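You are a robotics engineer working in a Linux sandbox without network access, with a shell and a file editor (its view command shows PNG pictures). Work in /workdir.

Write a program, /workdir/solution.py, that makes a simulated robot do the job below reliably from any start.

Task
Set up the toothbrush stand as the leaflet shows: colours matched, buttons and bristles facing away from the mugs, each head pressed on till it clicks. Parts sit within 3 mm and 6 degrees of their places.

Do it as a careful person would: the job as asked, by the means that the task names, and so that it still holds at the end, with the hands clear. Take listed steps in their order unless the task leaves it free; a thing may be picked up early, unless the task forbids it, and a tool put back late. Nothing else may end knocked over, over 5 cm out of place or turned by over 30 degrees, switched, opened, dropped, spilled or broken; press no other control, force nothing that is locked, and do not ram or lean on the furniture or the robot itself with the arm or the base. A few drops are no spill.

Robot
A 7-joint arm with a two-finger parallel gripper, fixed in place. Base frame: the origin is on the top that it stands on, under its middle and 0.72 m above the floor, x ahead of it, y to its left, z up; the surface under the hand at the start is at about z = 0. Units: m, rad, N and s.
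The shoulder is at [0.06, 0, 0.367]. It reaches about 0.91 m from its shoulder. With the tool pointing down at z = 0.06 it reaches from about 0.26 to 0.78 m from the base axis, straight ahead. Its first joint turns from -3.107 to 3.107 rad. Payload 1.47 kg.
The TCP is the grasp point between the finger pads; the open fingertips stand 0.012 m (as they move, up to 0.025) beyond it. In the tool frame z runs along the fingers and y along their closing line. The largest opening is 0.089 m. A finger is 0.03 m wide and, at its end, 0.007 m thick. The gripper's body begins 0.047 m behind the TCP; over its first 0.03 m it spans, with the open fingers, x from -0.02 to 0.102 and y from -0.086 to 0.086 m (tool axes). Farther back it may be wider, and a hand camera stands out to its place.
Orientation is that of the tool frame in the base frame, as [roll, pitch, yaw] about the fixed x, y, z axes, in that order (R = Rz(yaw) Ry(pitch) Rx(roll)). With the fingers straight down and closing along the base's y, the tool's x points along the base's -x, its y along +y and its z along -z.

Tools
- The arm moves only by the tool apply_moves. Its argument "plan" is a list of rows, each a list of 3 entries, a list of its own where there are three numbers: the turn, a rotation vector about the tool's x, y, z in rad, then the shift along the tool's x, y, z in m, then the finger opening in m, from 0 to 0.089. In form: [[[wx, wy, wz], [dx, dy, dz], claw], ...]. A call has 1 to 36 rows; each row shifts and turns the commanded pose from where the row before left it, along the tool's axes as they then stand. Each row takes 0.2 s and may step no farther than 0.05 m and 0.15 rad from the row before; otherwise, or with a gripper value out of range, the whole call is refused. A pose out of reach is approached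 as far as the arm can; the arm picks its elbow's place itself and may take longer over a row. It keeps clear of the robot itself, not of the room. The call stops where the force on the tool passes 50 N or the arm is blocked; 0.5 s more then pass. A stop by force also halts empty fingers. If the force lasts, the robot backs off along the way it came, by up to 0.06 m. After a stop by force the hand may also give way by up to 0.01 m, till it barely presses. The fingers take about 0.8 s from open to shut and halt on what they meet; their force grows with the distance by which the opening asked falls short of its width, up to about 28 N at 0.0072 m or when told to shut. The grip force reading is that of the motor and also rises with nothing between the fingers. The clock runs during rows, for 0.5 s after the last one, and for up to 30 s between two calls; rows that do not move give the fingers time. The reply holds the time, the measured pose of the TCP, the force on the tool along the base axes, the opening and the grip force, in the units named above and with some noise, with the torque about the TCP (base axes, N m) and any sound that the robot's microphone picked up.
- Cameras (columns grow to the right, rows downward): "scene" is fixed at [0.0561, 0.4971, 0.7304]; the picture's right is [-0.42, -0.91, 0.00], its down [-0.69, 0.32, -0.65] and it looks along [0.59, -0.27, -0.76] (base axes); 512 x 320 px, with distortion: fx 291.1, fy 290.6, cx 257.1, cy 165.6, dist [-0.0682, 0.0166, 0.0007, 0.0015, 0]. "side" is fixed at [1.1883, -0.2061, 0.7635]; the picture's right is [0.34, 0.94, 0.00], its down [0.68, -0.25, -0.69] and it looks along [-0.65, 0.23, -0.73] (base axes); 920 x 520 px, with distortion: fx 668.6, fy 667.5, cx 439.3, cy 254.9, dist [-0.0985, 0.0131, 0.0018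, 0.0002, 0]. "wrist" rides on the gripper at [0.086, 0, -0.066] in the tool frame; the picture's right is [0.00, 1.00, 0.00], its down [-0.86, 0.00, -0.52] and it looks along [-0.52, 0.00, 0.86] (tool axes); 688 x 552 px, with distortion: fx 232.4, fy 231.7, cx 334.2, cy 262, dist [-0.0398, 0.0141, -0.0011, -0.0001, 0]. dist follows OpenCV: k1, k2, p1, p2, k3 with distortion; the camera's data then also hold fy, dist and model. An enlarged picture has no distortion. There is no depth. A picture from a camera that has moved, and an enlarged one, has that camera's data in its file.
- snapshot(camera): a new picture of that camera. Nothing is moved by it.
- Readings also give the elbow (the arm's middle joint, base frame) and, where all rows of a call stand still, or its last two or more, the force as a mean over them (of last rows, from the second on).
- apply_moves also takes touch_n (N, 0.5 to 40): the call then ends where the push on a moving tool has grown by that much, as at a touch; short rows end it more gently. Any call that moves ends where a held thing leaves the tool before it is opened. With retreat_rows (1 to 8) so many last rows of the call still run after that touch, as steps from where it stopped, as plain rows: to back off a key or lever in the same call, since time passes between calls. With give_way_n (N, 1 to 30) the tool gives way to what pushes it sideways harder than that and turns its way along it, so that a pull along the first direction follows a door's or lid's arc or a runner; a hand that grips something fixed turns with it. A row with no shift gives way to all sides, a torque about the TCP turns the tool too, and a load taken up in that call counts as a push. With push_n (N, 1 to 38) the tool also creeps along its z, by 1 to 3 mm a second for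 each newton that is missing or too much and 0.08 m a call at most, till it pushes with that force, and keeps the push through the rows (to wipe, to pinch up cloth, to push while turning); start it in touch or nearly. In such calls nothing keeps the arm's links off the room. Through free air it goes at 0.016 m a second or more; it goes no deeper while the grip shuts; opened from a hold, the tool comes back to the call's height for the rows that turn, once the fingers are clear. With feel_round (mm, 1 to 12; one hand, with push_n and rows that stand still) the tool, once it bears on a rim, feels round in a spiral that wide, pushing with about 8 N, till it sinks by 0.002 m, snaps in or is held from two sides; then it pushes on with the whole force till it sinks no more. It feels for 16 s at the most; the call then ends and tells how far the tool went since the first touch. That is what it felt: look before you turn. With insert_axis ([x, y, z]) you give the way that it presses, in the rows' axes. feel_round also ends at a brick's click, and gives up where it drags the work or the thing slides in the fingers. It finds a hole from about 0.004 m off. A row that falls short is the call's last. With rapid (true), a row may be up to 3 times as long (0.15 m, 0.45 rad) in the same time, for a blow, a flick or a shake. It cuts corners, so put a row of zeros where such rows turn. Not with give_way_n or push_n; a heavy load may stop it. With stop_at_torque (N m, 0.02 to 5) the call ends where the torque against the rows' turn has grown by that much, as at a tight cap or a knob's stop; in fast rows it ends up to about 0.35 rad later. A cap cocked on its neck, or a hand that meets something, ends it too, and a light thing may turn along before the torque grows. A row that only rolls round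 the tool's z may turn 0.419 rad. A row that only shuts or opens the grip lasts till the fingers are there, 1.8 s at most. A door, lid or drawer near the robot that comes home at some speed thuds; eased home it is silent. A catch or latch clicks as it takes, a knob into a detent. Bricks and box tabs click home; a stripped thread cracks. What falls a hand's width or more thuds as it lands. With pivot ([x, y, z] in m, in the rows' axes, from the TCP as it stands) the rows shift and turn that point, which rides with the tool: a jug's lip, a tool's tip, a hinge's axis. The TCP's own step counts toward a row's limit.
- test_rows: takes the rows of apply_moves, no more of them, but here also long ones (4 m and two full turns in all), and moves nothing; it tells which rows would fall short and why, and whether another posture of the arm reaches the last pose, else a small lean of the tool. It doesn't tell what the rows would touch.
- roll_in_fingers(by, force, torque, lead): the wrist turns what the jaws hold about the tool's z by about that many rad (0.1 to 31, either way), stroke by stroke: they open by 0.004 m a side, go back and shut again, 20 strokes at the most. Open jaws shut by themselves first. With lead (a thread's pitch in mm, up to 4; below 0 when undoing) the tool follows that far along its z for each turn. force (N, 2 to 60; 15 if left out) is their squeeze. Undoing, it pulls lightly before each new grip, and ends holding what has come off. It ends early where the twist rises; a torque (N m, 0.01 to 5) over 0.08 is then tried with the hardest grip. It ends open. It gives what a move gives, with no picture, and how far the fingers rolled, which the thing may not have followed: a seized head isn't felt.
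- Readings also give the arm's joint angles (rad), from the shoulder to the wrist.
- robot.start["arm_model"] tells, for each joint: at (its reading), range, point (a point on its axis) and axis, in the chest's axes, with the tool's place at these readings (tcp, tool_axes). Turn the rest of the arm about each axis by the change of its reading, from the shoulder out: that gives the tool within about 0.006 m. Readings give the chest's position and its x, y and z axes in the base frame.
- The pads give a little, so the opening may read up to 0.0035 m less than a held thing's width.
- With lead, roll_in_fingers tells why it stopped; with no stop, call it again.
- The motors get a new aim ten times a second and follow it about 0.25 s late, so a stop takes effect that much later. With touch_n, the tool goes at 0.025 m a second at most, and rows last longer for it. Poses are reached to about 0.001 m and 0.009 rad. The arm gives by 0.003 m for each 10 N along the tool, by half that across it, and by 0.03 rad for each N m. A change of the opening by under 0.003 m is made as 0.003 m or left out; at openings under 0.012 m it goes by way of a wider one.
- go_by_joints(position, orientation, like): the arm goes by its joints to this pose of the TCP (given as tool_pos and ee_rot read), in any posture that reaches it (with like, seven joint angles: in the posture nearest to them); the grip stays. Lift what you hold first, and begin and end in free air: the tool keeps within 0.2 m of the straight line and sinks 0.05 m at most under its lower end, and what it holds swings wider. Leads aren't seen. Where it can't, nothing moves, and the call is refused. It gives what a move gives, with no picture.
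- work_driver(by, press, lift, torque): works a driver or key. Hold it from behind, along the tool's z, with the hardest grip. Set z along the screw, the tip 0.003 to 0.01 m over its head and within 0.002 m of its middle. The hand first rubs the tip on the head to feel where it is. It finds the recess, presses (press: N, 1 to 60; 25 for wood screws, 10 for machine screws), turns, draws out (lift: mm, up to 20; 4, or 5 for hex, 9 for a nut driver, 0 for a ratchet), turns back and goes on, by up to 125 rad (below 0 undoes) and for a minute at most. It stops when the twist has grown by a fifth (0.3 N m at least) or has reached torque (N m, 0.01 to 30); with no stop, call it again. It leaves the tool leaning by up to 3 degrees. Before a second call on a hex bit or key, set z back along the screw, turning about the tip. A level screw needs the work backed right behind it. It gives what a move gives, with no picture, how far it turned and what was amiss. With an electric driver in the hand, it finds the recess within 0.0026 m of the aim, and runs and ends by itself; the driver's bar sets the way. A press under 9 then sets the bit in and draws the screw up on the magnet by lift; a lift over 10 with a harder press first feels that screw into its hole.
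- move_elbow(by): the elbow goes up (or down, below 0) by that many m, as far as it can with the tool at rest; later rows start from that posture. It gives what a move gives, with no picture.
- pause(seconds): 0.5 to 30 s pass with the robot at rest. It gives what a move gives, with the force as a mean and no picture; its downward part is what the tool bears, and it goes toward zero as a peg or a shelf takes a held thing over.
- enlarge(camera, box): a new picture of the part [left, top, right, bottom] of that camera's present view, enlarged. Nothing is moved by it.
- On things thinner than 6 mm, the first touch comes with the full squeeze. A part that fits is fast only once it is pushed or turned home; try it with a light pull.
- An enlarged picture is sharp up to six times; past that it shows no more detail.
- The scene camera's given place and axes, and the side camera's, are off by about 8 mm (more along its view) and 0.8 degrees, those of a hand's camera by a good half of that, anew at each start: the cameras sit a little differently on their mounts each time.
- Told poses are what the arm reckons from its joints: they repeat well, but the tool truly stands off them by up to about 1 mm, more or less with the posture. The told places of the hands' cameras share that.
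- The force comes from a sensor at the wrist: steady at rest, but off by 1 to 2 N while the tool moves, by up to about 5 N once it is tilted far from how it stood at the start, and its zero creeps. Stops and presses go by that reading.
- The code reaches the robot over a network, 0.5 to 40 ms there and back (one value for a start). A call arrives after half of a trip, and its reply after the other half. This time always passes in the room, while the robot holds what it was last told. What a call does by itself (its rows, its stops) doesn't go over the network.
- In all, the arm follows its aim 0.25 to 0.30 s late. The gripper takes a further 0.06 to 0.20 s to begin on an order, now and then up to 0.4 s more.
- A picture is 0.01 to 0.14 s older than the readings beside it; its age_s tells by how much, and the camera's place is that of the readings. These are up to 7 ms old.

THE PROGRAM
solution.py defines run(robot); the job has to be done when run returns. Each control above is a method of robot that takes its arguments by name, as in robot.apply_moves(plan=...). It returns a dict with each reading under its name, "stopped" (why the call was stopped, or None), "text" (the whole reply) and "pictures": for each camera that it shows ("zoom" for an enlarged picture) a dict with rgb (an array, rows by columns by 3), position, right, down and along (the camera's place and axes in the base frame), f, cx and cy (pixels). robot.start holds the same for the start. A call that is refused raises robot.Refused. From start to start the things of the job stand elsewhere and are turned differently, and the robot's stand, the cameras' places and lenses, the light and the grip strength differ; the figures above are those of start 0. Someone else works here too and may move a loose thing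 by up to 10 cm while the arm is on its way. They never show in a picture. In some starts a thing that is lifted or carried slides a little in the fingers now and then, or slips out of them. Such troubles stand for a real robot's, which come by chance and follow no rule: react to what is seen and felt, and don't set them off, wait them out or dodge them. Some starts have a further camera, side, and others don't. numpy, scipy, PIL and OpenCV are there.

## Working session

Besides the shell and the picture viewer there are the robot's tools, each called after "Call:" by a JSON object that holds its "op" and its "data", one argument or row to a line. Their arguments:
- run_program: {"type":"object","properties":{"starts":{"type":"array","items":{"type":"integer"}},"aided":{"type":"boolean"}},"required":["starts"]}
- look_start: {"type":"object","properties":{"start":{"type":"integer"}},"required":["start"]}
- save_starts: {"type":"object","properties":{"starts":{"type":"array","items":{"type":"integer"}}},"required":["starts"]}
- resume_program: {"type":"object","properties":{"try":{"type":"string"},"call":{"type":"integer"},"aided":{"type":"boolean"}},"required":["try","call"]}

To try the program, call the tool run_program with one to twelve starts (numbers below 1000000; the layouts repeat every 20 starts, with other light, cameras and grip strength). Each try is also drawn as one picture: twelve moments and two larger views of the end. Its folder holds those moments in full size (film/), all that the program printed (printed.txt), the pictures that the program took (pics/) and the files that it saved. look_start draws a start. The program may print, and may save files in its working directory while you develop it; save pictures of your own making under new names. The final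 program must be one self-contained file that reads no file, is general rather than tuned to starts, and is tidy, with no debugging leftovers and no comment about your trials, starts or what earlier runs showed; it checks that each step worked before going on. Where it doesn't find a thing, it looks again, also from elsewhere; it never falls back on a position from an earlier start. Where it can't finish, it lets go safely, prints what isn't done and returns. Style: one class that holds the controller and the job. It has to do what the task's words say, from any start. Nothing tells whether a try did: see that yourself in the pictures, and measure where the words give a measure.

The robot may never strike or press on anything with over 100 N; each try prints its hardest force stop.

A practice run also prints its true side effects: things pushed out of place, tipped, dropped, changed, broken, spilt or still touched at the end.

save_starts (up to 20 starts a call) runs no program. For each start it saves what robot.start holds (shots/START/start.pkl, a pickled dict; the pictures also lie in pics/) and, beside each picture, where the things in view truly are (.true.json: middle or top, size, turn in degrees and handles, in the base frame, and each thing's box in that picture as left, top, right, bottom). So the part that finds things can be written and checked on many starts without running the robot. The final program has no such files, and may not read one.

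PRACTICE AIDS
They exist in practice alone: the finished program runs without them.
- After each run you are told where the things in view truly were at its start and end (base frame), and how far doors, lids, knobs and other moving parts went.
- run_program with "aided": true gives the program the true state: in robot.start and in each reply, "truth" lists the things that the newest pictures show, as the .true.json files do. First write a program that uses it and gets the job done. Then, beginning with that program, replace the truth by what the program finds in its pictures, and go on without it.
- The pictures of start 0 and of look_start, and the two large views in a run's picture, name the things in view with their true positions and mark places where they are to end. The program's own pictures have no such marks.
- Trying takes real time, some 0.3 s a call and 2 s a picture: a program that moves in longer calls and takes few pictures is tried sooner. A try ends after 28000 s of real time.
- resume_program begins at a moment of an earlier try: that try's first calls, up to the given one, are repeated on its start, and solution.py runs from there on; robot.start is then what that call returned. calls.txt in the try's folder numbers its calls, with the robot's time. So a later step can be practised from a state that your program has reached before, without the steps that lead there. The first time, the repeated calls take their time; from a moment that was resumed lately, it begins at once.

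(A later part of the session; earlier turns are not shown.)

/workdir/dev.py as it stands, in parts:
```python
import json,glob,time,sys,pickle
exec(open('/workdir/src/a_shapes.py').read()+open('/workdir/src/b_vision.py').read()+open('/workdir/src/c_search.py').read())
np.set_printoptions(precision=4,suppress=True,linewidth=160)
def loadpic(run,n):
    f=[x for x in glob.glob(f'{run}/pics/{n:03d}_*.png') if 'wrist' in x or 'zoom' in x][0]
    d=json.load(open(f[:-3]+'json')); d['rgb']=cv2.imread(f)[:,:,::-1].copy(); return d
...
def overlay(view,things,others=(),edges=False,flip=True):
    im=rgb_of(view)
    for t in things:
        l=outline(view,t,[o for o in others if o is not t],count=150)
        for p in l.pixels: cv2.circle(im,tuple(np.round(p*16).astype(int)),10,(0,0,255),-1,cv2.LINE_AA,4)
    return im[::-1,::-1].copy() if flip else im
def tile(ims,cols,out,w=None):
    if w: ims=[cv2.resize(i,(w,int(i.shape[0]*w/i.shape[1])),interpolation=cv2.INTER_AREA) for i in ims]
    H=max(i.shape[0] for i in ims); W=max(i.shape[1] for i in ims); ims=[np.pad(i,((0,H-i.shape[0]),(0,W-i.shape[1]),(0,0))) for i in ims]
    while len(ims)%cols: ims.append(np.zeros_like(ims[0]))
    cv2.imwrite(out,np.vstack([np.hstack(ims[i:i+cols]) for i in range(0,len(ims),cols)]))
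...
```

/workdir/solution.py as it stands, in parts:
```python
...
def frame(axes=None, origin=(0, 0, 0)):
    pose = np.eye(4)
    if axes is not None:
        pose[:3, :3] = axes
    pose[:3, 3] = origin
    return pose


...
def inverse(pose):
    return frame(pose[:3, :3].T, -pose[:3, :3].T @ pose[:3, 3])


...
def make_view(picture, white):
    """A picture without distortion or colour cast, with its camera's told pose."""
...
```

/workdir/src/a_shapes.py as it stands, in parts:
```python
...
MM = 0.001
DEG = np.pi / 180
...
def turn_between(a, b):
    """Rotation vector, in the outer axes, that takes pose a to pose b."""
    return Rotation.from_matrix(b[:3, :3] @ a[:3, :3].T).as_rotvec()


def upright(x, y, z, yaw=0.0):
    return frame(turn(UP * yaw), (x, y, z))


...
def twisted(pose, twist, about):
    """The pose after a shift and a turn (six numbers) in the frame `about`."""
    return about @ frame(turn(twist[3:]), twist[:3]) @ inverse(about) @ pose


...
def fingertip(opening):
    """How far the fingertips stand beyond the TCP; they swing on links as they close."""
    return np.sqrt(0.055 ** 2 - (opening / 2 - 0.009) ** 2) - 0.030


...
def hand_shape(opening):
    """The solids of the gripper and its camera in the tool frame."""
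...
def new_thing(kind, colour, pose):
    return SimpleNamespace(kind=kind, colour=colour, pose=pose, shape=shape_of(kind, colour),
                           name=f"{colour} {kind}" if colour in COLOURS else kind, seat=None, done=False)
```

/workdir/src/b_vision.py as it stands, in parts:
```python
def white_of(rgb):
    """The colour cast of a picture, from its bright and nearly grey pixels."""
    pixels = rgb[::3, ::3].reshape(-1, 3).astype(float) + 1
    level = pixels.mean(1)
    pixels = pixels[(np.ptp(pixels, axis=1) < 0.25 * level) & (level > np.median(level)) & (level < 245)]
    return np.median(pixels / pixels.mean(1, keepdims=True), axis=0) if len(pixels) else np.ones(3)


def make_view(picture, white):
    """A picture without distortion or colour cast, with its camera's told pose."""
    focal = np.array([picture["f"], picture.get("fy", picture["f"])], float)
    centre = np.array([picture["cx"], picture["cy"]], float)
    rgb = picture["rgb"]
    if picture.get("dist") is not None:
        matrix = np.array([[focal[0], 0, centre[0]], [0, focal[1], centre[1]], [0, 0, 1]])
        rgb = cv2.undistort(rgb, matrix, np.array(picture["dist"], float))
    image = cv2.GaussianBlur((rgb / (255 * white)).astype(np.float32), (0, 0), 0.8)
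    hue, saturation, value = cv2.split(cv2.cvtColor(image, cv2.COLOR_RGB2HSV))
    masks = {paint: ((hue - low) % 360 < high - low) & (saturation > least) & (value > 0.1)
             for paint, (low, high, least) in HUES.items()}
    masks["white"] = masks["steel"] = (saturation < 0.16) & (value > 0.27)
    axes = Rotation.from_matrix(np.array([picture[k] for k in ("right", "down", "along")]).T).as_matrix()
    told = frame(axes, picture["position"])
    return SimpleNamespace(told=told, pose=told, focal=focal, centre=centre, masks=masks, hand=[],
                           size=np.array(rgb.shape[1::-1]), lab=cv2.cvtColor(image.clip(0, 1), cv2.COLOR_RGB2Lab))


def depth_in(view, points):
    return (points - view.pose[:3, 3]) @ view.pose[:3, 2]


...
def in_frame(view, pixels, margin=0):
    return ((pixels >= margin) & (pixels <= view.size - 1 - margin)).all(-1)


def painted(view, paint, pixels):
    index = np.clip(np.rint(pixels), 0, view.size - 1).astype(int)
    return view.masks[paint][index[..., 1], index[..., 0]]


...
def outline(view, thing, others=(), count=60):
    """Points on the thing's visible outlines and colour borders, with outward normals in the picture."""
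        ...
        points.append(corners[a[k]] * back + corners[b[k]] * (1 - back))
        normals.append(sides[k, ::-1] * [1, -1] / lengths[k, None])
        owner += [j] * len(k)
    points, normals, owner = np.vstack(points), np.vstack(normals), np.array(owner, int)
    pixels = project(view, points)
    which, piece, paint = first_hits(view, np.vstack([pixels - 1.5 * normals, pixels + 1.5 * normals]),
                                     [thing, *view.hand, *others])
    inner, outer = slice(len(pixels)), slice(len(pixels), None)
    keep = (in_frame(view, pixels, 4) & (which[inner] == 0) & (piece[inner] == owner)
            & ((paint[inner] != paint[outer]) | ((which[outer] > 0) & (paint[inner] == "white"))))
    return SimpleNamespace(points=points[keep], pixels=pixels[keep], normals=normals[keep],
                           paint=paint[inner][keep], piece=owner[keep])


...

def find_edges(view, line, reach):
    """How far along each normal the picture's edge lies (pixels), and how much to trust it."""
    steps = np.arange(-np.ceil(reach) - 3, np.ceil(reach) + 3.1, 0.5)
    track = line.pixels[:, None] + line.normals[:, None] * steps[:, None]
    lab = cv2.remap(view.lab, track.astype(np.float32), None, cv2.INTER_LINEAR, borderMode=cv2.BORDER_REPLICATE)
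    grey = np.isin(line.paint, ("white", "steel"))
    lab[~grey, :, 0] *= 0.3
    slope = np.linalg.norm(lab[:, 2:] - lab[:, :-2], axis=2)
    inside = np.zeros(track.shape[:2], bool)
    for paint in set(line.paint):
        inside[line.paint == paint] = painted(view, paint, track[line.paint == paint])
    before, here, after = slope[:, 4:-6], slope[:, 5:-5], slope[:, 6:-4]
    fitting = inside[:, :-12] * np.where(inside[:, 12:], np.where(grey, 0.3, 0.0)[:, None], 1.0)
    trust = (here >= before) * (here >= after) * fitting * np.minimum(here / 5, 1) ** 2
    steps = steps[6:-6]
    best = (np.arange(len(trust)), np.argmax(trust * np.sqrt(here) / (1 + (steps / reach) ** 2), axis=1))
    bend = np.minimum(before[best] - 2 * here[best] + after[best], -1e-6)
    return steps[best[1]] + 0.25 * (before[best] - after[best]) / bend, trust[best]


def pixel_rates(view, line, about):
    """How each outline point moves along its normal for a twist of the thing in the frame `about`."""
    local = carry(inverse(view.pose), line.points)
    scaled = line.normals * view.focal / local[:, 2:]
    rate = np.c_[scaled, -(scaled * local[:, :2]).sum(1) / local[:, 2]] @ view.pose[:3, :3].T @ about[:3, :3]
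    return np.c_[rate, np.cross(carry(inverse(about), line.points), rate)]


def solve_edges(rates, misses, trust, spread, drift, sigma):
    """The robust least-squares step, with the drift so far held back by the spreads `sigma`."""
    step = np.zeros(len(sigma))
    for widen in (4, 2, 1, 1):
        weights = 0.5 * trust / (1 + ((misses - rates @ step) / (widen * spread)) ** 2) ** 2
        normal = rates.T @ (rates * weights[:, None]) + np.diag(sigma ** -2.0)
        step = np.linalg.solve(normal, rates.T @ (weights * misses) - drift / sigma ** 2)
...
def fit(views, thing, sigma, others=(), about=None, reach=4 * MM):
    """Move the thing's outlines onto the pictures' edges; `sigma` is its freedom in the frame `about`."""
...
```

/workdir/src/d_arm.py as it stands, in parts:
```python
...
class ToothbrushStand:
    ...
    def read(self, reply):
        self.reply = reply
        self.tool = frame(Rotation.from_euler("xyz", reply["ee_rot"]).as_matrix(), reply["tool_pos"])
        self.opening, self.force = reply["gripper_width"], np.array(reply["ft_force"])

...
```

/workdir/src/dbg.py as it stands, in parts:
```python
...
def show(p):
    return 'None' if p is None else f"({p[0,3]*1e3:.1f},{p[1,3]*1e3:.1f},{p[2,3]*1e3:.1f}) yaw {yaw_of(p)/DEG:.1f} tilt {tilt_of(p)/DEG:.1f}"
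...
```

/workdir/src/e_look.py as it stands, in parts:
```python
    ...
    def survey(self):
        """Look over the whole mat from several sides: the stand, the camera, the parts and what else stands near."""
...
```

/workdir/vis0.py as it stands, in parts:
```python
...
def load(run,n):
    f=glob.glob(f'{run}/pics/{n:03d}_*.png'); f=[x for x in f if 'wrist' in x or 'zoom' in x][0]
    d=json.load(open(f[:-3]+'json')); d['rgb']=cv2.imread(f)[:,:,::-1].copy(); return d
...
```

View /workdir/runs/008_start0/film.png

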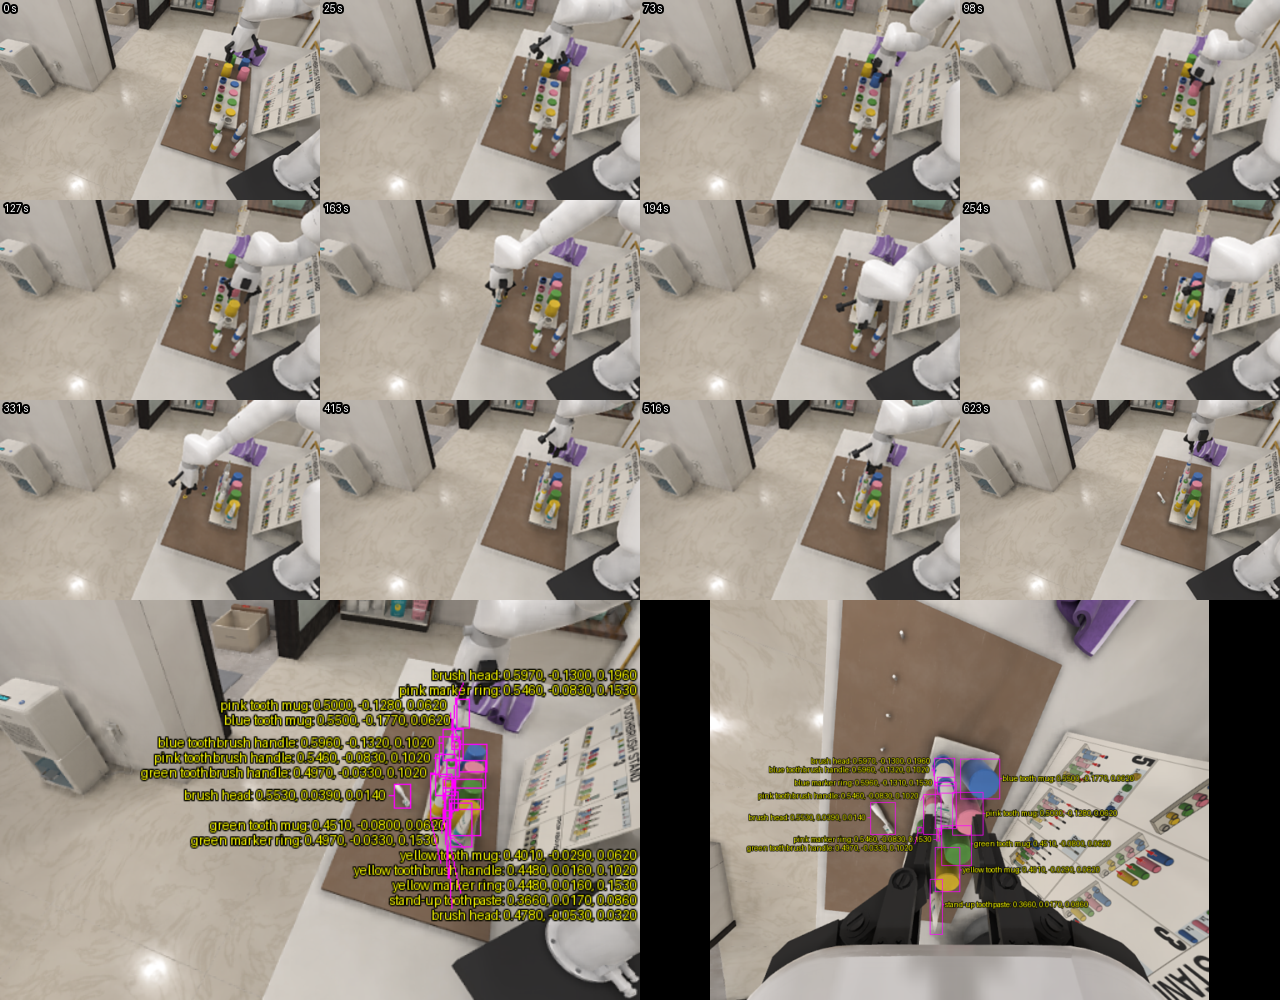

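```bash
cd /workdir; cat > ds.py <<'E'
import sys,cv2,numpy as np
from dev import tile
run=sys.argv[1]; ims=[cv2.imread(f'runs/{run}/d{int(n):03d}.jpg') for n in sys.argv[4:]]
tile(ims,int(sys.argv[2]),'v/o.png',int(sys.argv[3]))
E
python3 ds.py 008_start0 4 480 136 104 107 108 237 278 279 297 300 301 345 346; awk -F'[][|]' '{c=substr($3,2)+0; if ((c>=22&&c<=28)||(c>=223&&c<=227)||(c>=347&&c<=354)) print}' runs/008_start0/log.txt | grep "  > " | cut -c1-420; cat runs/008_start0/pics/000_wrist.json; python3 -c "
import pickle
s=pickle.load(open('shots/0/start.pkl','rb')); print({k:v for k,v in s.items() if k not in('pictures','text','arm_model')}); print({k:v for k,v in s['pictures']['wrist'].items() if k!='rgb'})"
```

```text
[57|c23]   > 6  [0.6491, -0.3333, 0.0816] F [0.0, 0.6, 0.1] w 0.068 0.0 q [-0.4, 1.1, -0.3, 1.2, 0.3, 1.0, 1.1] 
[58|c24]   > 3  [0.6496, -0.3327, 0.0747] F [0.1, 0.1, 0.0] w 0.068 0.2 q [-0.3, 1.1, -0.3, 1.2, 0.3, 0.9, 1.1] 
[60|c26]   > 3  [0.6497, -0.3327, 0.0749] F [0.0, 0.1, 0.1] w 0.0512 27.7 q [-0.3, 1.1, -0.3, 1.2, 0.3, 0.9, 1.1]  mean force: [0.1, 0.04, 0.22]
[62|c27]   > 6  [0.6495, -0.3326, 0.0998] F [0.2, 0.1, -0.4] w 0.0512 27.9 q [-0.3, 1.0, -0.3, 1.2, 0.3, 1.0, 1.1] 
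[377|c223]   > 3  [0.4949, -0.0344, 0.2061] F [0.0, -0.2, 0.4] w 0.0188 28.4 q [-0.3, 0.1, 0.2, 2.3, -0.0, 0.7, -1.4] 
[382|c224]   > 36 {'touch_n': 4} [0.4952, -0.0339, 0.1852] F [0.1, -0.1, 0.0] w 0.0188 28.0 q [-0.3, 0.1, 0.2, 2.3, -0.0, 0.7, -1.4] stopped in row 25: the force on the tool changed by as much as was asked; the commanded pose now lies on the row's line, as far along as the tool got stopped in row 25: the force on the tool changed by as much as was asked; the commanded pose now lies on the row's line, as far along as 
[384|c226]   > 3  [0.4952, -0.0339, 0.1851] F [0.0, 0.0, 0.2] w 0.0288 0.1 q [-0.3, 0.1, 0.2, 2.3, -0.0, 0.7, -1.4]  mean force: [0.0, 0.01, 0.13]
[386|c227]   > 6  [0.4958, -0.034, 0.2295] F [-0.1, -0.4, 0.2] w 0.0288 0.0 q [-0.3, 0.0, 0.2, 2.3, 0.0, 0.8, -1.4] 
[604|c347]   > 3  [0.5896, -0.1279, 0.2145] F [-0.3, -0.1, -0.1] w 0.0144 28.0 q [0.3, 0.3, -0.5, 2.1, 0.1, 0.6, 0.3] 
[606|c348]   > 27 {'touch_n': 4} [0.5905, -0.1278, 0.2124] F [-0.7, -0.1, 1.2] w 0.0144 27.7 q [0.3, 0.3, -0.5, 2.1, 0.1, 0.6, 0.3] stopped in row 8: the force on the tool changed by as much as was asked; the commanded pose now lies on the row's line, as far along as the tool got stopped in row 8: the force on the tool changed by as much as was asked; the commanded pose now lies on the row's line, as far along as the
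[608|c349]   > 30 {'touch_n': 10} [0.5905, -0.128, 0.2114] F [-0.5, -0.1, 0.0] w 0.0144 28.0 q [0.3, 0.3, -0.5, 2.1, 0.1, 0.6, 0.3] stopped in row 10: the force on the tool changed by as much as was asked; the commanded pose now lies on the row's line, as far along as the tool got stopped in row 10: the force on the tool changed by as much as was asked; the commanded pose now lies on the row's line, as far along as t
[614|c350]   > 29 {'touch_n': 20} [0.5936, -0.1279, 0.198] F [-0.9, -0.4, 16.9] w 0.0144 27.8 q [0.3, 0.4, -0.5, 2.1, 0.1, 0.6, 0.3] 
[618|c351]   > 16 {'touch_n': 30} [0.5939, -0.1283, 0.1913] F [-1.5, 0.0, 26.7] w 0.0144 28.0 q [0.3, 0.4, -0.5, 2.1, 0.1, 0.6, 0.3]  heard: snap
[621|c353]   > 3  [0.5936, -0.1285, 0.1919] F [-0.5, 0.0, 0.1] w 0.0244 0.1 q [0.3, 0.4, -0.5, 2.1, 0.1, 0.6, 0.3]  mean force: [-0.41, -0.04, 0.04]
[623|c354]   > 10  [0.5885, -0.1271, 0.2606] F [-0.3, 0.0, -0.1] w 0.0244 0.0 q [0.3, 0.3, -0.5, 2.0, -0.0, 0.8, 0.3] 
{"position": [0.4399, -0.0861, 0.3201], "right": [-0.0024, 1.0, -0.0021], "down": [0.8567, 0.0032, 0.5157], "along": [0.5157, -0.0005, -0.8567], "f": 232.4, "cx": 334.2, "cy": 262.0, "fy": 231.7, "dist": [-0.0398, 0.0141, -0.0011, -0.0001, 0], "model": "radial", "age_s": 0.034}{'stopped': None, 'clock': 0.0, 'tool_pos': [0.5272, -0.0861, 0.2545], 'ee_rot': [-3.14, 0.0, 3.141], 'ft_force': [0.0, 0.0, 0.0], 'moment': [0.0, 0.0, 0.0], 'gripper_width': 0.0888, 'gripper_force': 0.0, 'joint angles': [0.229, 0.113, -0.421, 2.136, 0.058, 0.904, 2.916], 'elbow': [0.1431, -0.003, 0.6531], 'chest position': [-0.0003, 0.0002, 0.3669], 'chest axes': [[1.0, 0.0004, 0.0], [-0.0004, 1.0, 0.0], [0.0, 0.0, 1.0]]}
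{'position': array([ 0.4399, -0.0861,  0.3201]), 'right': array([-0.0024,  1.    , -0.0021]), 'down': array([0.8567, 0.0032, 0.5157]), 'along': array([ 5.157e-01, -5.000e-04, -8.567e-01]), 'f': 232.4, 'cx': 334.2, 'cy': 262.0, 'fy': 231.7, 'dist': array([-0.0398,  0.0141, -0.0011, -0.0001,  0.    ]), 'model': 'radial', 'age_s': 0.034}
```

View /workdir/v/o.png

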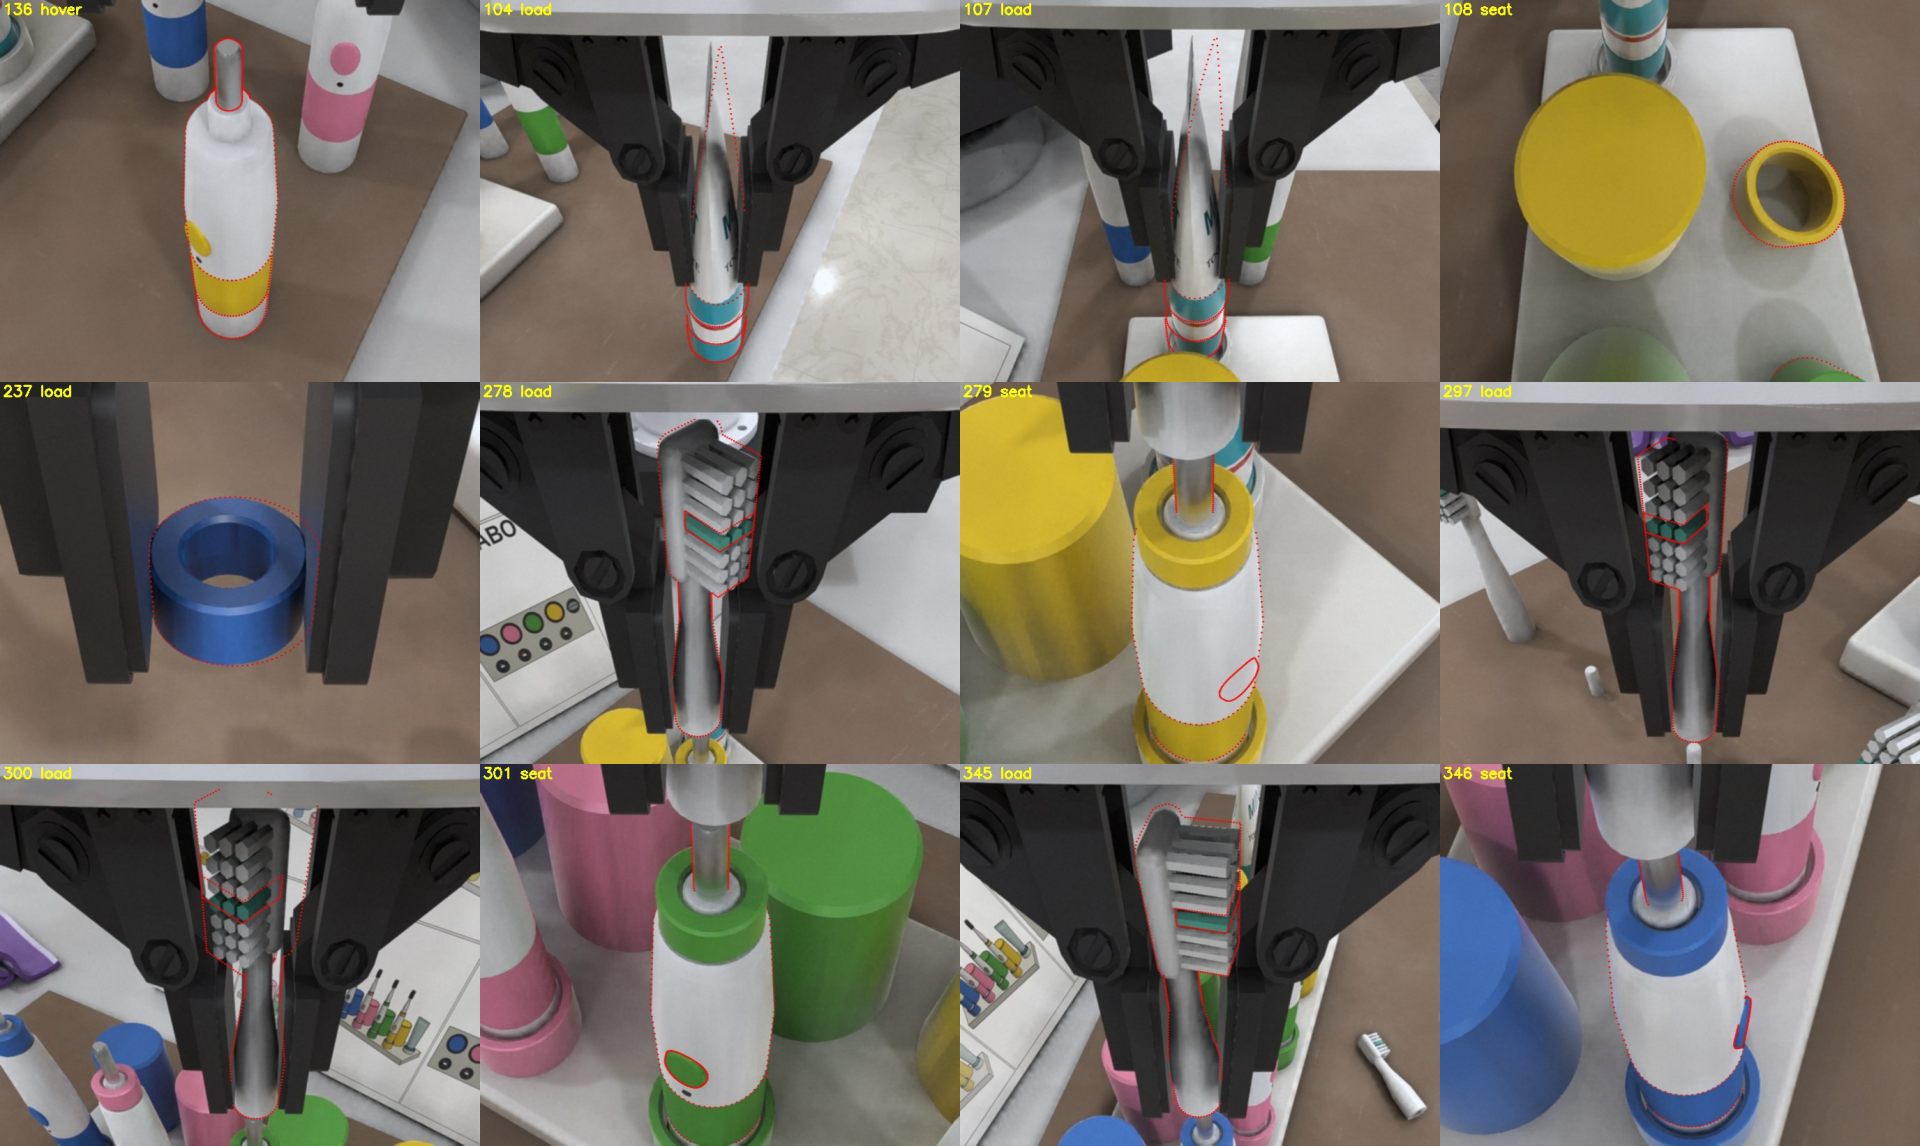

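```bash
cd /workdir; cat runs/008_start0/calls.txt | sed -n 20,34p; ls runs/008_start0/pics | grep png | sed -n 12,24p | tr '\n' ' '; grep -n "def \|pickle\|print" runs/006_start0/solution.py | head -20; ls runs/006_start0; head -c 700 runs/006_start0/printed.txt; python3 - <<'E'
import pickle,numpy as np
from dev import *
for s in range(0,20,2):
    st=pickle.load(open(f'shots/{s}/start.pkl','rb'))
    tool=frame(Rotation.from_euler('xyz',st['ee_rot']).as_matrix(),st['tool_pos']); v=make_view(st['pictures']['wrist'],np.ones(3))
    m=inverse(tool)@v.told; am=st['arm_model']
    print(s,m[:3,3]*1e3,m[:3,2],st['ee_rot'],st['tool_pos'],am['tcp'])
E
```

```text
20 28.5 s snapshot
21 55.1 s apply_moves
22 55.1 s snapshot
23 55.2 s enlarge
24 57.0 s apply_moves
25 58.1 s apply_moves
26 58.2 s enlarge
27 60.3 s apply_moves
28 62.1 s apply_moves
29 62.1 s enlarge
30 66.3 s apply_moves
31 67.9 s apply_moves
32 67.9 s enlarge
33 68.0 s enlarge
34 69.2 s apply_moves
021_wrist.png 022_zoom.png 024_wrist.png 027_wrist.png 028_zoom.png 031_zoom.png 035_zoom.png 039_zoom.png 040_zoom.png 044_zoom.png 047_zoom.png 050_wrist.png 051_zoom.png 3:def down(yaw, lean=0.0):
9:    def __init__(s,robot):
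12:    def rows(s,p,R,w,step=0.04,turn=0.14,p0=None,R0=None):
21:    def go(s,p,R=None,w=None,step=0.04,still=0,**kw):
32:    def camto(s,c,R):
34:def proj(pic,P):
41:    def __init__(s,start):
46:    def fk(s,q):
53:    def ik(s,p,R,q=None):
67:def joints_to(a,k,p,R):
71:def zoom_at(robot,pic,P,half):
74:def view(a,target,heading,lean,dist,half=None,full=False,tag=''):
79:    if r['stopped']: print('STOP',tag,r['stopped'])
82:def run(robot):
126:        r=a.go(a.p,w=w,still=4); print(w,r['gripper_width'],r['gripper_force'])
calls.txt
film
film.png
pics
printed.txt
solution.py
0.089 0.0888 0.1
0.05 0.05 0.1
0.027 0.0268 0.0
0.012 0.012 0.1
0.0 0.0 22.7
0 [ 87.3     -0.1562 -65.5998] [-0.5157  0.0011  0.8567] [-3.14, 0.0, 3.141] [0.5272, -0.0861, 0.2545] [0.5271, -0.0863, -0.1125]
2 [ 86.2991   0.5991 -64.7004] [-0.5162  0.0005  0.8565] [-3.141, 0.0, -3.14] [-0.0021, -0.3697, 0.3516] [-0.0022, -0.3695, -0.0153]
4 [ 86.0996  -0.6469 -65.4011] [-0.5177  0.0003  0.8555] [3.14, 0.0, 3.141] [0.4628, -0.0095, 0.2753] [0.4626, -0.0095, -0.0916]
6 [ 86.1012  -0.6896 -65.4997] [-0.516   0.      0.8566] [3.142, 0.0, -3.14] [0.4496, 0.1089, 0.323] [0.4497, 0.1087, -0.0439]
8 [ 85.8997  -0.6616 -65.2997] [-0.5172 -0.0001  0.8558] [3.142, 0.0, -3.142] [0.3856, 0.1314, 0.2876] [0.3855, 0.1311, -0.0794]
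10 [ 85.7003   0.8037 -65.1995] [-0.5172 -0.0016  0.8558] [3.141, 0.0, -3.142] [0.0234, -0.4027, 0.3304] [0.0235, -0.4025, -0.0366]
12 [ 86.5012   0.6236 -65.2004] [-0.5163 -0.0001  0.8564] [-3.141, 0.0, 3.14] [0.4983, -0.1915, 0.2525] [0.4984, -0.1917, -0.1145]
14 [ 86.1005   1.1713 -65.3593] [-0.5176 -0.0001  0.8556] [-3.141, 0.003, -3.138] [0.3982, 0.2525, 0.35] [0.3983, 0.2526, -0.0169]
16 [ 85.9348   0.2314 -65.0864] [-0.5195 -0.0007  0.8545] [-3.14, 0.001, 3.142] [0.3174, -0.1895, 0.2823] [0.3172, -0.1897, -0.0847]
18 [ 87.1001  -0.2525 -65.3997] [-0.5188  0.0007  0.8549] [-3.14, 0.0, -3.141] [0.4613, -0.0325, 0.2822] [0.4613, -0.0325, -0.085]
```

```bash
cd /workdir; python3 - <<'E'
s=open('src/b_vision.py').read()
s=s.replace('''    keep = (in_frame(view, pixels, 4) & (which[inner] == 0) & (piece[inner] == owner)
''','''    keep = (in_frame(view, pixels, 4) & (which[inner] == 0) & (piece[inner] == owner) & (paint[outer] != "hand")
''')
a=s.index('def find_edges'); b=s.index('def pixel_rates')
s=s[:a]+'''def find_edges(view, line, reach):
    """How far along each normal the picture's edge lies (pixels), and how much to trust it."""
    steps = np.arange(-np.ceil(reach) - 3, np.ceil(reach) + 3.1, 0.5)
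    track = line.pixels[:, None] + line.normals[:, None] * steps[:, None]
    lab = cv2.remap(view.lab, track.astype(np.float32), None, cv2.INTER_LINEAR, borderMode=cv2.BORDER_REPLICATE)
    grey = np.isin(line.paint, ("white", "steel"))
    lab[~grey, :, 0] *= 0.3
    slope = np.linalg.norm(lab[:, 2:] - lab[:, :-2], axis=2)
    inside = np.zeros(track.shape[:2], bool)
    for paint in set(line.paint):
        own = line.paint == paint
        inside[own] = painted(view, "grey" if paint in ("white", "steel") else paint, track[own])
    before, here, after = slope[:, 4:-6], slope[:, 5:-5], slope[:, 6:-4]
    fitting = inside[:, :-12] * np.where(inside[:, 12:], np.where(grey, 0.5, 0.0)[:, None], 1.0)
    trust = (here >= before) * (here >= after) * fitting * np.minimum(here / 5, 1) ** 2
    steps = steps[6:-6]
    best = (np.arange(len(trust)), np.argmax(trust * here ** 0.25 / (1 + (steps / reach) ** 2), axis=1))
    bend = np.minimum(before[best] - 2 * here[best] + after[best], -1e-6)
    return steps[best[1]] + 0.25 * (before[best] - after[best]) / bend, trust[best]


def support(views, thing, others=()):
    """From 0 to 1: how much of the thing's outline lies right on edges of the pictures."""
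    marks = [np.zeros(10)]
    for view in views:
        line = outline(view, thing, others)
        if len(line.pixels):
            slack = max(1.0, 0.3 * MM * view.focal[0] / depth_in(view, line.points).mean())
            miss, trust = find_edges(view, line, 2 * slack)
            marks.append(np.minimum(2 * trust, 1) * np.exp(-0.5 * (miss / slack) ** 2))
    return float(np.concatenate(marks).mean())


'''+s[b:]
s=s.replace('''    masks["white"] = masks["steel"] = (saturation < 0.16) & (value > 0.27)
''','''    masks["white"] = masks["steel"] = (saturation < 0.16) & (value > 0.27)
    masks["grey"] = saturation * value < 0.16 * np.maximum(value, 0.3)
''')
open('src/b_vision.py','w').write(s)
E
cat > t7.py <<'E'
from dev import *
import re
run='runs/008_start0'; log=open(run+'/log.txt').read().split('\n')
moves={int(re.match(r'\[\d+\|c(\d+)\]',l)[1]) for l in log if '  > ' in l}
pics=sorted(int(f.split('/')[-1][:3]) for f in glob.glob(run+'/pics/*.png') if not f.split('/')[-1].startswith('000'))
cs=[c for c in range(1,400) if c not in moves][:len(pics)]; PIC=dict(zip(cs,pics))
S=pickle.load(open(run+'/survey.pkl','rb')); cor=S[5]; mount=inverse(S[0][0].tool)@S[0][0].told; mount[:3,3]=(0.086,0,-0.066)
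white=white_of(loadpic(run,0)['rgb'])
def V(c,w):
    v=make_view(loadpic(run,PIC[c]),white); v.tool=v.told@inverse(mount); v.pose=v.told@cor; v.hand=[SimpleNamespace(pose=v.tool,shape=hand_shape(round(w,3)))]; return v
W={'mug':.0512,'tube':.023,'handle':.027,'ring':.0188,'head':.0144}; D={'mug':12,'tube':12,'handle':10,'ring':4,'head':6}
recs=[]
for l in log:
    m=re.match(r'\[\d+\|c(\d+)\] (hover|low|load|placed) (\w+ )?(mug|tube|handle|ring|head) [\d.]+ \(([^)]*)\) yaw (\S+)',l)
    if m: recs.append((int(m[1]),m[2],m[3] and m[3].strip(),m[4],upright(*np.array(eval(m[5]))*MM,float(m[6])*DEG)))
def diff(a,b): return f"{((a[:3,3]-b[:3,3])*1e3).round(1)}{(turn_between(b,a)/DEG).round(1)}"
if __name__=='__main__':
  for i,(c,tag,col,kind,pose) in enumerate(recs):
    if tag!='low' or (kind,col)==('handle','yellow') or kind not in sys.argv: continue
    v=V(c,0.068 if kind=='mug' else .04); t=new_thing(kind,col,pose); fit([v],t,np.array([2*MM,2*MM,0,0,0,5*DEG]))
    ih=inverse(v.tool)@t.pose; ih[1,3]=0
    for c2,*_ in recs[i+1:i+3]:
        v=V(c2,W[kind]); about=v.tool@frame(None,(0,0,fingertip(W[kind])-D[kind]*MM)); out=[]
        for tw in ([0,0,0,0,0,0],[0,0,-4*MM,0,0,0],[0,0,-2*MM,0,5*DEG,0]):
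            t.pose=twisted(v.tool@ih,np.array(tw),about)
            sg=np.array([1*MM,.7*MM,3*MM,DEG,3*DEG,0 if kind in('mug','ring') else 5*DEG])
            sc=fit([v],t,sg,(),about,reach=(1.5 if not any(tw) else 5)*MM)
            out.append(f"{diff(inverse(v.tool)@t.pose,ih)} {sc:.2f} {support([v],t):.2f}")
        print(c2,col,kind,' | '.join(out))
E
python3 t7.py mug tube handle ring head
```

```text
28 blue mug [-0.2  0.4  0.6][ 0.2 -0.2  0. ] 0.94 0.73 | [-0.2  0.4  0.6][ 0.2 -0.2  0. ] 0.94 0.73 | [-0.2  0.4  0.7][0.2 0.  0. ] 0.94 0.72
31 blue mug [-0.3  0.5  0.6][ 0.1 -0.3  0. ] 0.71 0.40 | [-0.3  0.5  0.6][ 0.1 -0.4  0. ] 0.68 0.42 | [-0.2  0.5  0.7][0.1 0.2 0. ] 0.68 0.35
47 pink mug [-0.2  0.4  1.2][-0.  -0.2 -0. ] 1.00 0.74 | [-0.2  0.4  1.2][-0.  -0.3 -0. ] 1.00 0.74 | [-0.2  0.4  1.3][-0. -0. -0.] 0.97 0.73
50 pink mug [-0.4  0.3  1.4][-0.  -0.1 -0. ] 0.71 0.54 | [-0.4  0.3  1.4][ 0.  -0.1 -0. ] 0.71 0.54 | [-0.3  0.3  1.5][0.  0.2 0. ] 0.71 0.55
66 yellow mug [-0.   0.3  0.9][ 0.1 -0.   0. ] 0.87 0.69 | [-0.   0.3  0.9][ 0.1 -0.2  0. ] 0.87 0.69 | [0.1 0.3 1. ][0.1 0.3 0. ] 0.87 0.66
69 yellow mug [0.  0.3 1. ][0.  0.2 0. ] 0.63 0.41 | [0.  0.3 0.9][ 0.   0.1 -0. ] 0.63 0.43 | [0.1 0.3 1. ][-0.   0.6 -0. ] 0.63 0.41
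85 green mug [-1.   0.7  0.7][-0.1 -0.5 -0. ] 1.00 0.67 | [-1.   0.7  0.6][-0.1 -0.6 -0. ] 1.00 0.65 | [-1.   0.7  0.8][-0.1 -0.2 -0. ] 1.00 0.63
88 green mug [-1.1  0.7  0.6][ 0.  -0.9  0. ] 0.70 0.39 | [-1.1  0.7  0.5][ 0.  -1.1  0. ] 0.67 0.38 | [-0.9  0.7  0.7][ 0.  -0.4  0. ] 0.70 0.39
104 None tube [-0.9 -1.2  2. ][ 0.8 -0.8  1.4] 0.45 0.29 | [-0.8  0.8  0.7][-0.1 -1.  -2.1] 0.42 0.26 | [-0.8  1.7  1.2][-0.6 -0.4 -2.4] 0.45 0.23
107 None tube [0.1 2.5 0.1][-1.2  0.3  1. ] 0.31 0.24 | [0.2 2.6 1. ][-0.   0.4  0.4] 0.38 0.35 | [0.3 2.7 1.4][-0.   0.7  0.7] 0.38 0.35
123 green handle [-0.4  0.5  0.6][-0.2  0.   0.4] 0.79 0.86 | [-0.2  0.5 -0.1][-0.2 -0.2  0.4] 0.80 0.84 | [-0.4  0.5  0.6][-0.2  0.   0.4] 0.79 0.86
126 green handle [-0.4  0.5  0.6][-0.2  0.1  0.4] 0.72 0.86 | [-0.4  0.5  0.5][-0.2  0.   0.5] 0.73 0.85 | [-0.4  0.5  0.5][-0.2  0.1  0.4] 0.73 0.85
161 blue handle [-0.2 -0.3  0.3][ 0.2 -0.1 -0.1] 0.79 0.75 | [-0.2 -0.3  0.2][ 0.2 -0.1 -0.1] 0.79 0.75 | [-0.2 -0.3  0.3][ 0.2 -0.1 -0.1] 0.79 0.75
164 blue handle [-0.2 -0.3  0.7][ 0.2  0.1 -0.3] 0.69 0.82 | [-0.2 -0.3  0.6][ 0.2  0.1 -0.3] 0.69 0.82 | [-0.2 -0.3  0.6][ 0.2  0.1 -0.2] 0.69 0.82
180 pink handle [-0.1 -0.2  0.4][ 0.3  0.1 -0.4] 0.78 0.83 | [-0.  -0.2  0.1][ 0.3  0.1 -0.3] 0.78 0.83 | [-0.1 -0.2  0.3][ 0.3  0.1 -0.4] 0.78 0.84
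183 pink handle [-0.1 -0.2  0.3][ 0.3  0.1 -0.5] 0.78 0.82 | [-0.1 -0.2  0.3][ 0.3  0.  -0.5] 0.78 0.82 | [-0.1 -0.2  0.3][ 0.3  0.1 -0.5] 0.78 0.83
199 yellow ring [-0.4  0.5  0.3][ 0.2 -0.4  0. ] 0.93 0.71 | [-0.3  0.5  0.2][ 0.3 -0.3  0. ] 0.93 0.71 | [-0.2  0.5  0.1][0.2 0.2 0. ] 0.93 0.70
202 yellow ring [-0.3  0.5  0.2][-0.1  0.  -0. ] 0.89 0.71 | [-0.2  0.5  0.2][-0.   0.2 -0. ] 0.89 0.72 | [-0.   0.5  0. ][-0.1  0.8 -0. ] 0.88 0.72
218 green ring [-0.7  0.5  0.4][ 0.  -0.3  0. ] 0.88 0.60 | [-0.6  0.5  0.3][ 0.1 -0.1  0. ] 0.88 0.59 | [-0.3  0.5  0.1][0.1 0.6 0. ] 0.92 0.61
221 green ring [-0.7  0.5  0.4][ 0.  -0.3  0. ] 0.85 0.66 | [-0.7  0.5  0.4][ 0.1 -0.2  0. ] 0.85 0.67 | [-0.4  0.5  0.2][-0.   0.3 -0. ] 0.85 0.68
237 blue ring [-0.8  0.5  0.1][-0.1 -0.5  0. ] 0.93 0.66 | [-0.7  0.5  0. ][-0.1 -0.1  0. ] 0.93 0.64 | [-0.3  0.5 -0.2][0.  0.6 0. ] 0.92 0.66
240 blue ring [-0.7  0.5  0.1][-0.  0. -0.] 0.93 0.65 | [-0.7  0.5  0.1][ 0.   0.1 -0. ] 0.93 0.65 | [-0.4  0.5 -0.2][-0.   0.8 -0. ] 0.92 0.64
256 pink ring [-0.6  0.5  0.2][-0. -0. -0.] 0.79 0.69 | [-0.6  0.5  0.2][-0.   0.2 -0. ] 0.79 0.69 | [-0.4  0.5  0. ][-0.  1. -0.] 0.79 0.68
259 pink ring [-0.4  0.5  0. ][-0.1  0.2 -0. ] 0.69 0.54 | [-0.4  0.5  0. ][ 0.1  0.7 -0. ] 0.69 0.54 | [ 0.2  0.5 -0.4][-0.   1.9 -0. ] 0.71 0.55
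275 None head [-0.1  0.4  0.3][ 0.7 -0.1 -2.3] 0.78 0.72 | [-0.3  0.4  0.5][ 0.8  0.  -2.4] 0.79 0.72 | [ 2.9  0.5 -3.1][ 0.7  4.8 -3.3] 0.27 0.48
278 None head [-0.2  0.4  0.4][ 0.6  0.  -2. ] 0.61 0.72 | [-0.1  0.4  0.4][ 0.6  0.  -2.1] 0.61 0.71 | [ 3.   0.5 -3.2][ 0.6  4.8 -2.7] 0.17 0.46
297 None head [-0.1  0.5  0.1][-0.2  0.1  0.3] 0.69 0.72 | [-0.   0.5  0. ][-0.2 -0.   0.3] 0.69 0.72 | [ 1.3  0.7 -1.1][-0.5  3.5  2.2] 0.26 0.55
300 None head [-0.4  0.6  0.5][-0.3  0.6 -0. ] 0.48 0.71 | [-0.3  0.6  0.5][-0.3  0.5 -0.2] 0.48 0.72 | [ 2.2  0.9 -2. ][-0.7  6.1  1.9] 0.08 0.45
319 None head [-0.8  0.3  1.1][ 0.6  0.6 -2.3] 0.70 0.78 | [-0.4  0.2  0.5][ 0.7  0.2 -2.5] 0.67 0.75 | [ 2.3  0.5 -2.4][-0.5  5.1 13.2] 0.25 0.41
322 None head [-0.7  0.4  0.9][ 0.2  0.4 -1.6] 0.52 0.76 | [ 1.8  0.4 -1.9][ 0.3  4.5 -1.3] 0.06 0.50 | [ 2.4  0.4 -2.6][ 0.4  5.2 -2.2] 0.10 0.49
342 None head [-1.  -0.6  1.4][0.8 0.8 1.5] 0.27 0.28 | [-0.6 -0.7  0.9][3.9 1.1 3.8] 0.66 0.73 | [ 1.8  0.7 -0.3][ 0.6  7.7 -0.8] 0.06 0.25
345 None head [-1.1 -0.6  1.6][ 0.3  0.8 -0.2] 0.25 0.30 | [-0.1 -0.8  0.2][4.1 0.6 3.6] 0.61 0.68 | [ 1.5  0.5 -1.5][ 3.5  5.8 -0.4] 0.19 0.37
```

```bash
cd /workdir; cat > t8.py <<'E'
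from t7 import *
ims=[]
c,_,col,kind,pose=[r for r in recs if r[3]=='tube' and r[1]=='low'][0]
v=V(98,.044); t=new_thing(kind,col,pose); print(fit([v],t,np.array([2*MM,2*MM,0,0,0,5*DEG])),support([v],t),show(t.pose)); ims.append(overlay(v,[t]))
v=V(c,.044); print(fit([v],t,np.array([2*MM,2*MM,0,0,0,5*DEG])),support([v],t),show(t.pose)); ims.append(overlay(v,[t]))
ih=inverse(v.tool)@t.pose; print(ih); ih[1,3]=0.0005
v=V(104,.023); t.pose=v.tool@ih; ims.append(overlay(v,[t]))
ims=[cv2.resize(i[:,172:516],None,fx=1.7,fy=1.7) for i in ims]
tile(ims,3,'v/o.png')
E
python3 t8.py; awk -F'[][|]' '{c=substr($3,2)+0; if ((c>=99&&c<=113)) print}' runs/008_start0/log.txt | grep "  > " | cut -c1-150
```

```text
0.7501803751803752 0.5801269146327892 (562.55,170.32,8.00) yaw 163.0 tilt 0.0
0.7957393483709273 0.49833654801276905 (562.72,170.01,8.00) yaw 162.7 tilt 0.0
[[-0.9988  0.0481  0.0023  0.0009]
 [ 0.0481  0.9988 -0.0025 -0.0005]
 [-0.0024 -0.0024 -1.      0.0865]
 [ 0.      0.      0.      1.    ]]
[163|c99]   > 8  [0.5633, 0.1705, 0.1021] F [0.0, -0.1, -0.1] w 0.044 0.1 q [0.2, 0.6, 0.1, 2.0, -0.1, 0.6, 0.7] 
[165|c100]   > 3  [0.5618, 0.1698, 0.095] F [0.0, 0.1, 0.2] w 0.044 0.1 q [0.2, 0.6, 0.1, 2.0, -0.1, 0.6, 0.7] 
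[166|c102]   > 3  [0.5619, 0.1696, 0.095] F [-0.1, 0.0, -0.1] w 0.016 28.2 q [0.2, 0.6, 0.1, 2.0, -0.1, 0.6, 0.7]  mean force: [-0.02, 0.1, 0.12]
[168|c103]   > 6  [0.5622, 0.1699, 0.12] F [0.1, 0.1, -0.6] w 0.016 27.8 q [0.2, 0.5, 0.1, 2.0, -0.1, 0.6, 0.7] 
[173|c105]   > 18  [0.3626, 0.0178, 0.1484] F [0.1, 0.1, -0.6] w 0.016 27.9 q [0.1, -0.2, -0.0, 2.9, 0.0, 0.4, 0.9] 
[174|c106]   > 5  [0.3632, 0.0178, 0.1334] F [0.2, 0.1, -0.5] w 0.016 27.1 q [0.1, -0.1, 0.0, 2.9, 0.0, 0.4, 0.9] 
[176|c109]   > 3  [0.3628, 0.0168, 0.1303] F [0.2, 0.1, -0.5] w 0.016 28.6 q [0.1, -0.1, -0.0, 2.9, 0.1, 0.4, 0.6] 
[180|c110]   > 21 {'touch_n': 4} [0.3639, 0.0166, 0.1134] F [0.3, -0.6, 1.1] w 0.016 27.7 q [0.1, -0.0, -0.0, 2.9, 0.1, 0.3, 0.6] stopped in row 21: t
[182|c112]   > 3  [0.3639, 0.0166, 0.1133] F [0.4, 0.0, 0.0] w 0.026 0.1 q [0.1, -0.0, -0.0, 2.9, 0.1, 0.3, 0.6]  mean force: [0.18, -0.03, 0.15]
[184|c113]   > 9  [0.364, 0.0159, 0.1933] F [0.5, 0.1, -0.2] w 0.026 0.0 q [0.1, -0.3, -0.0, 2.8, 0.0, 0.6, 0.7] 
```

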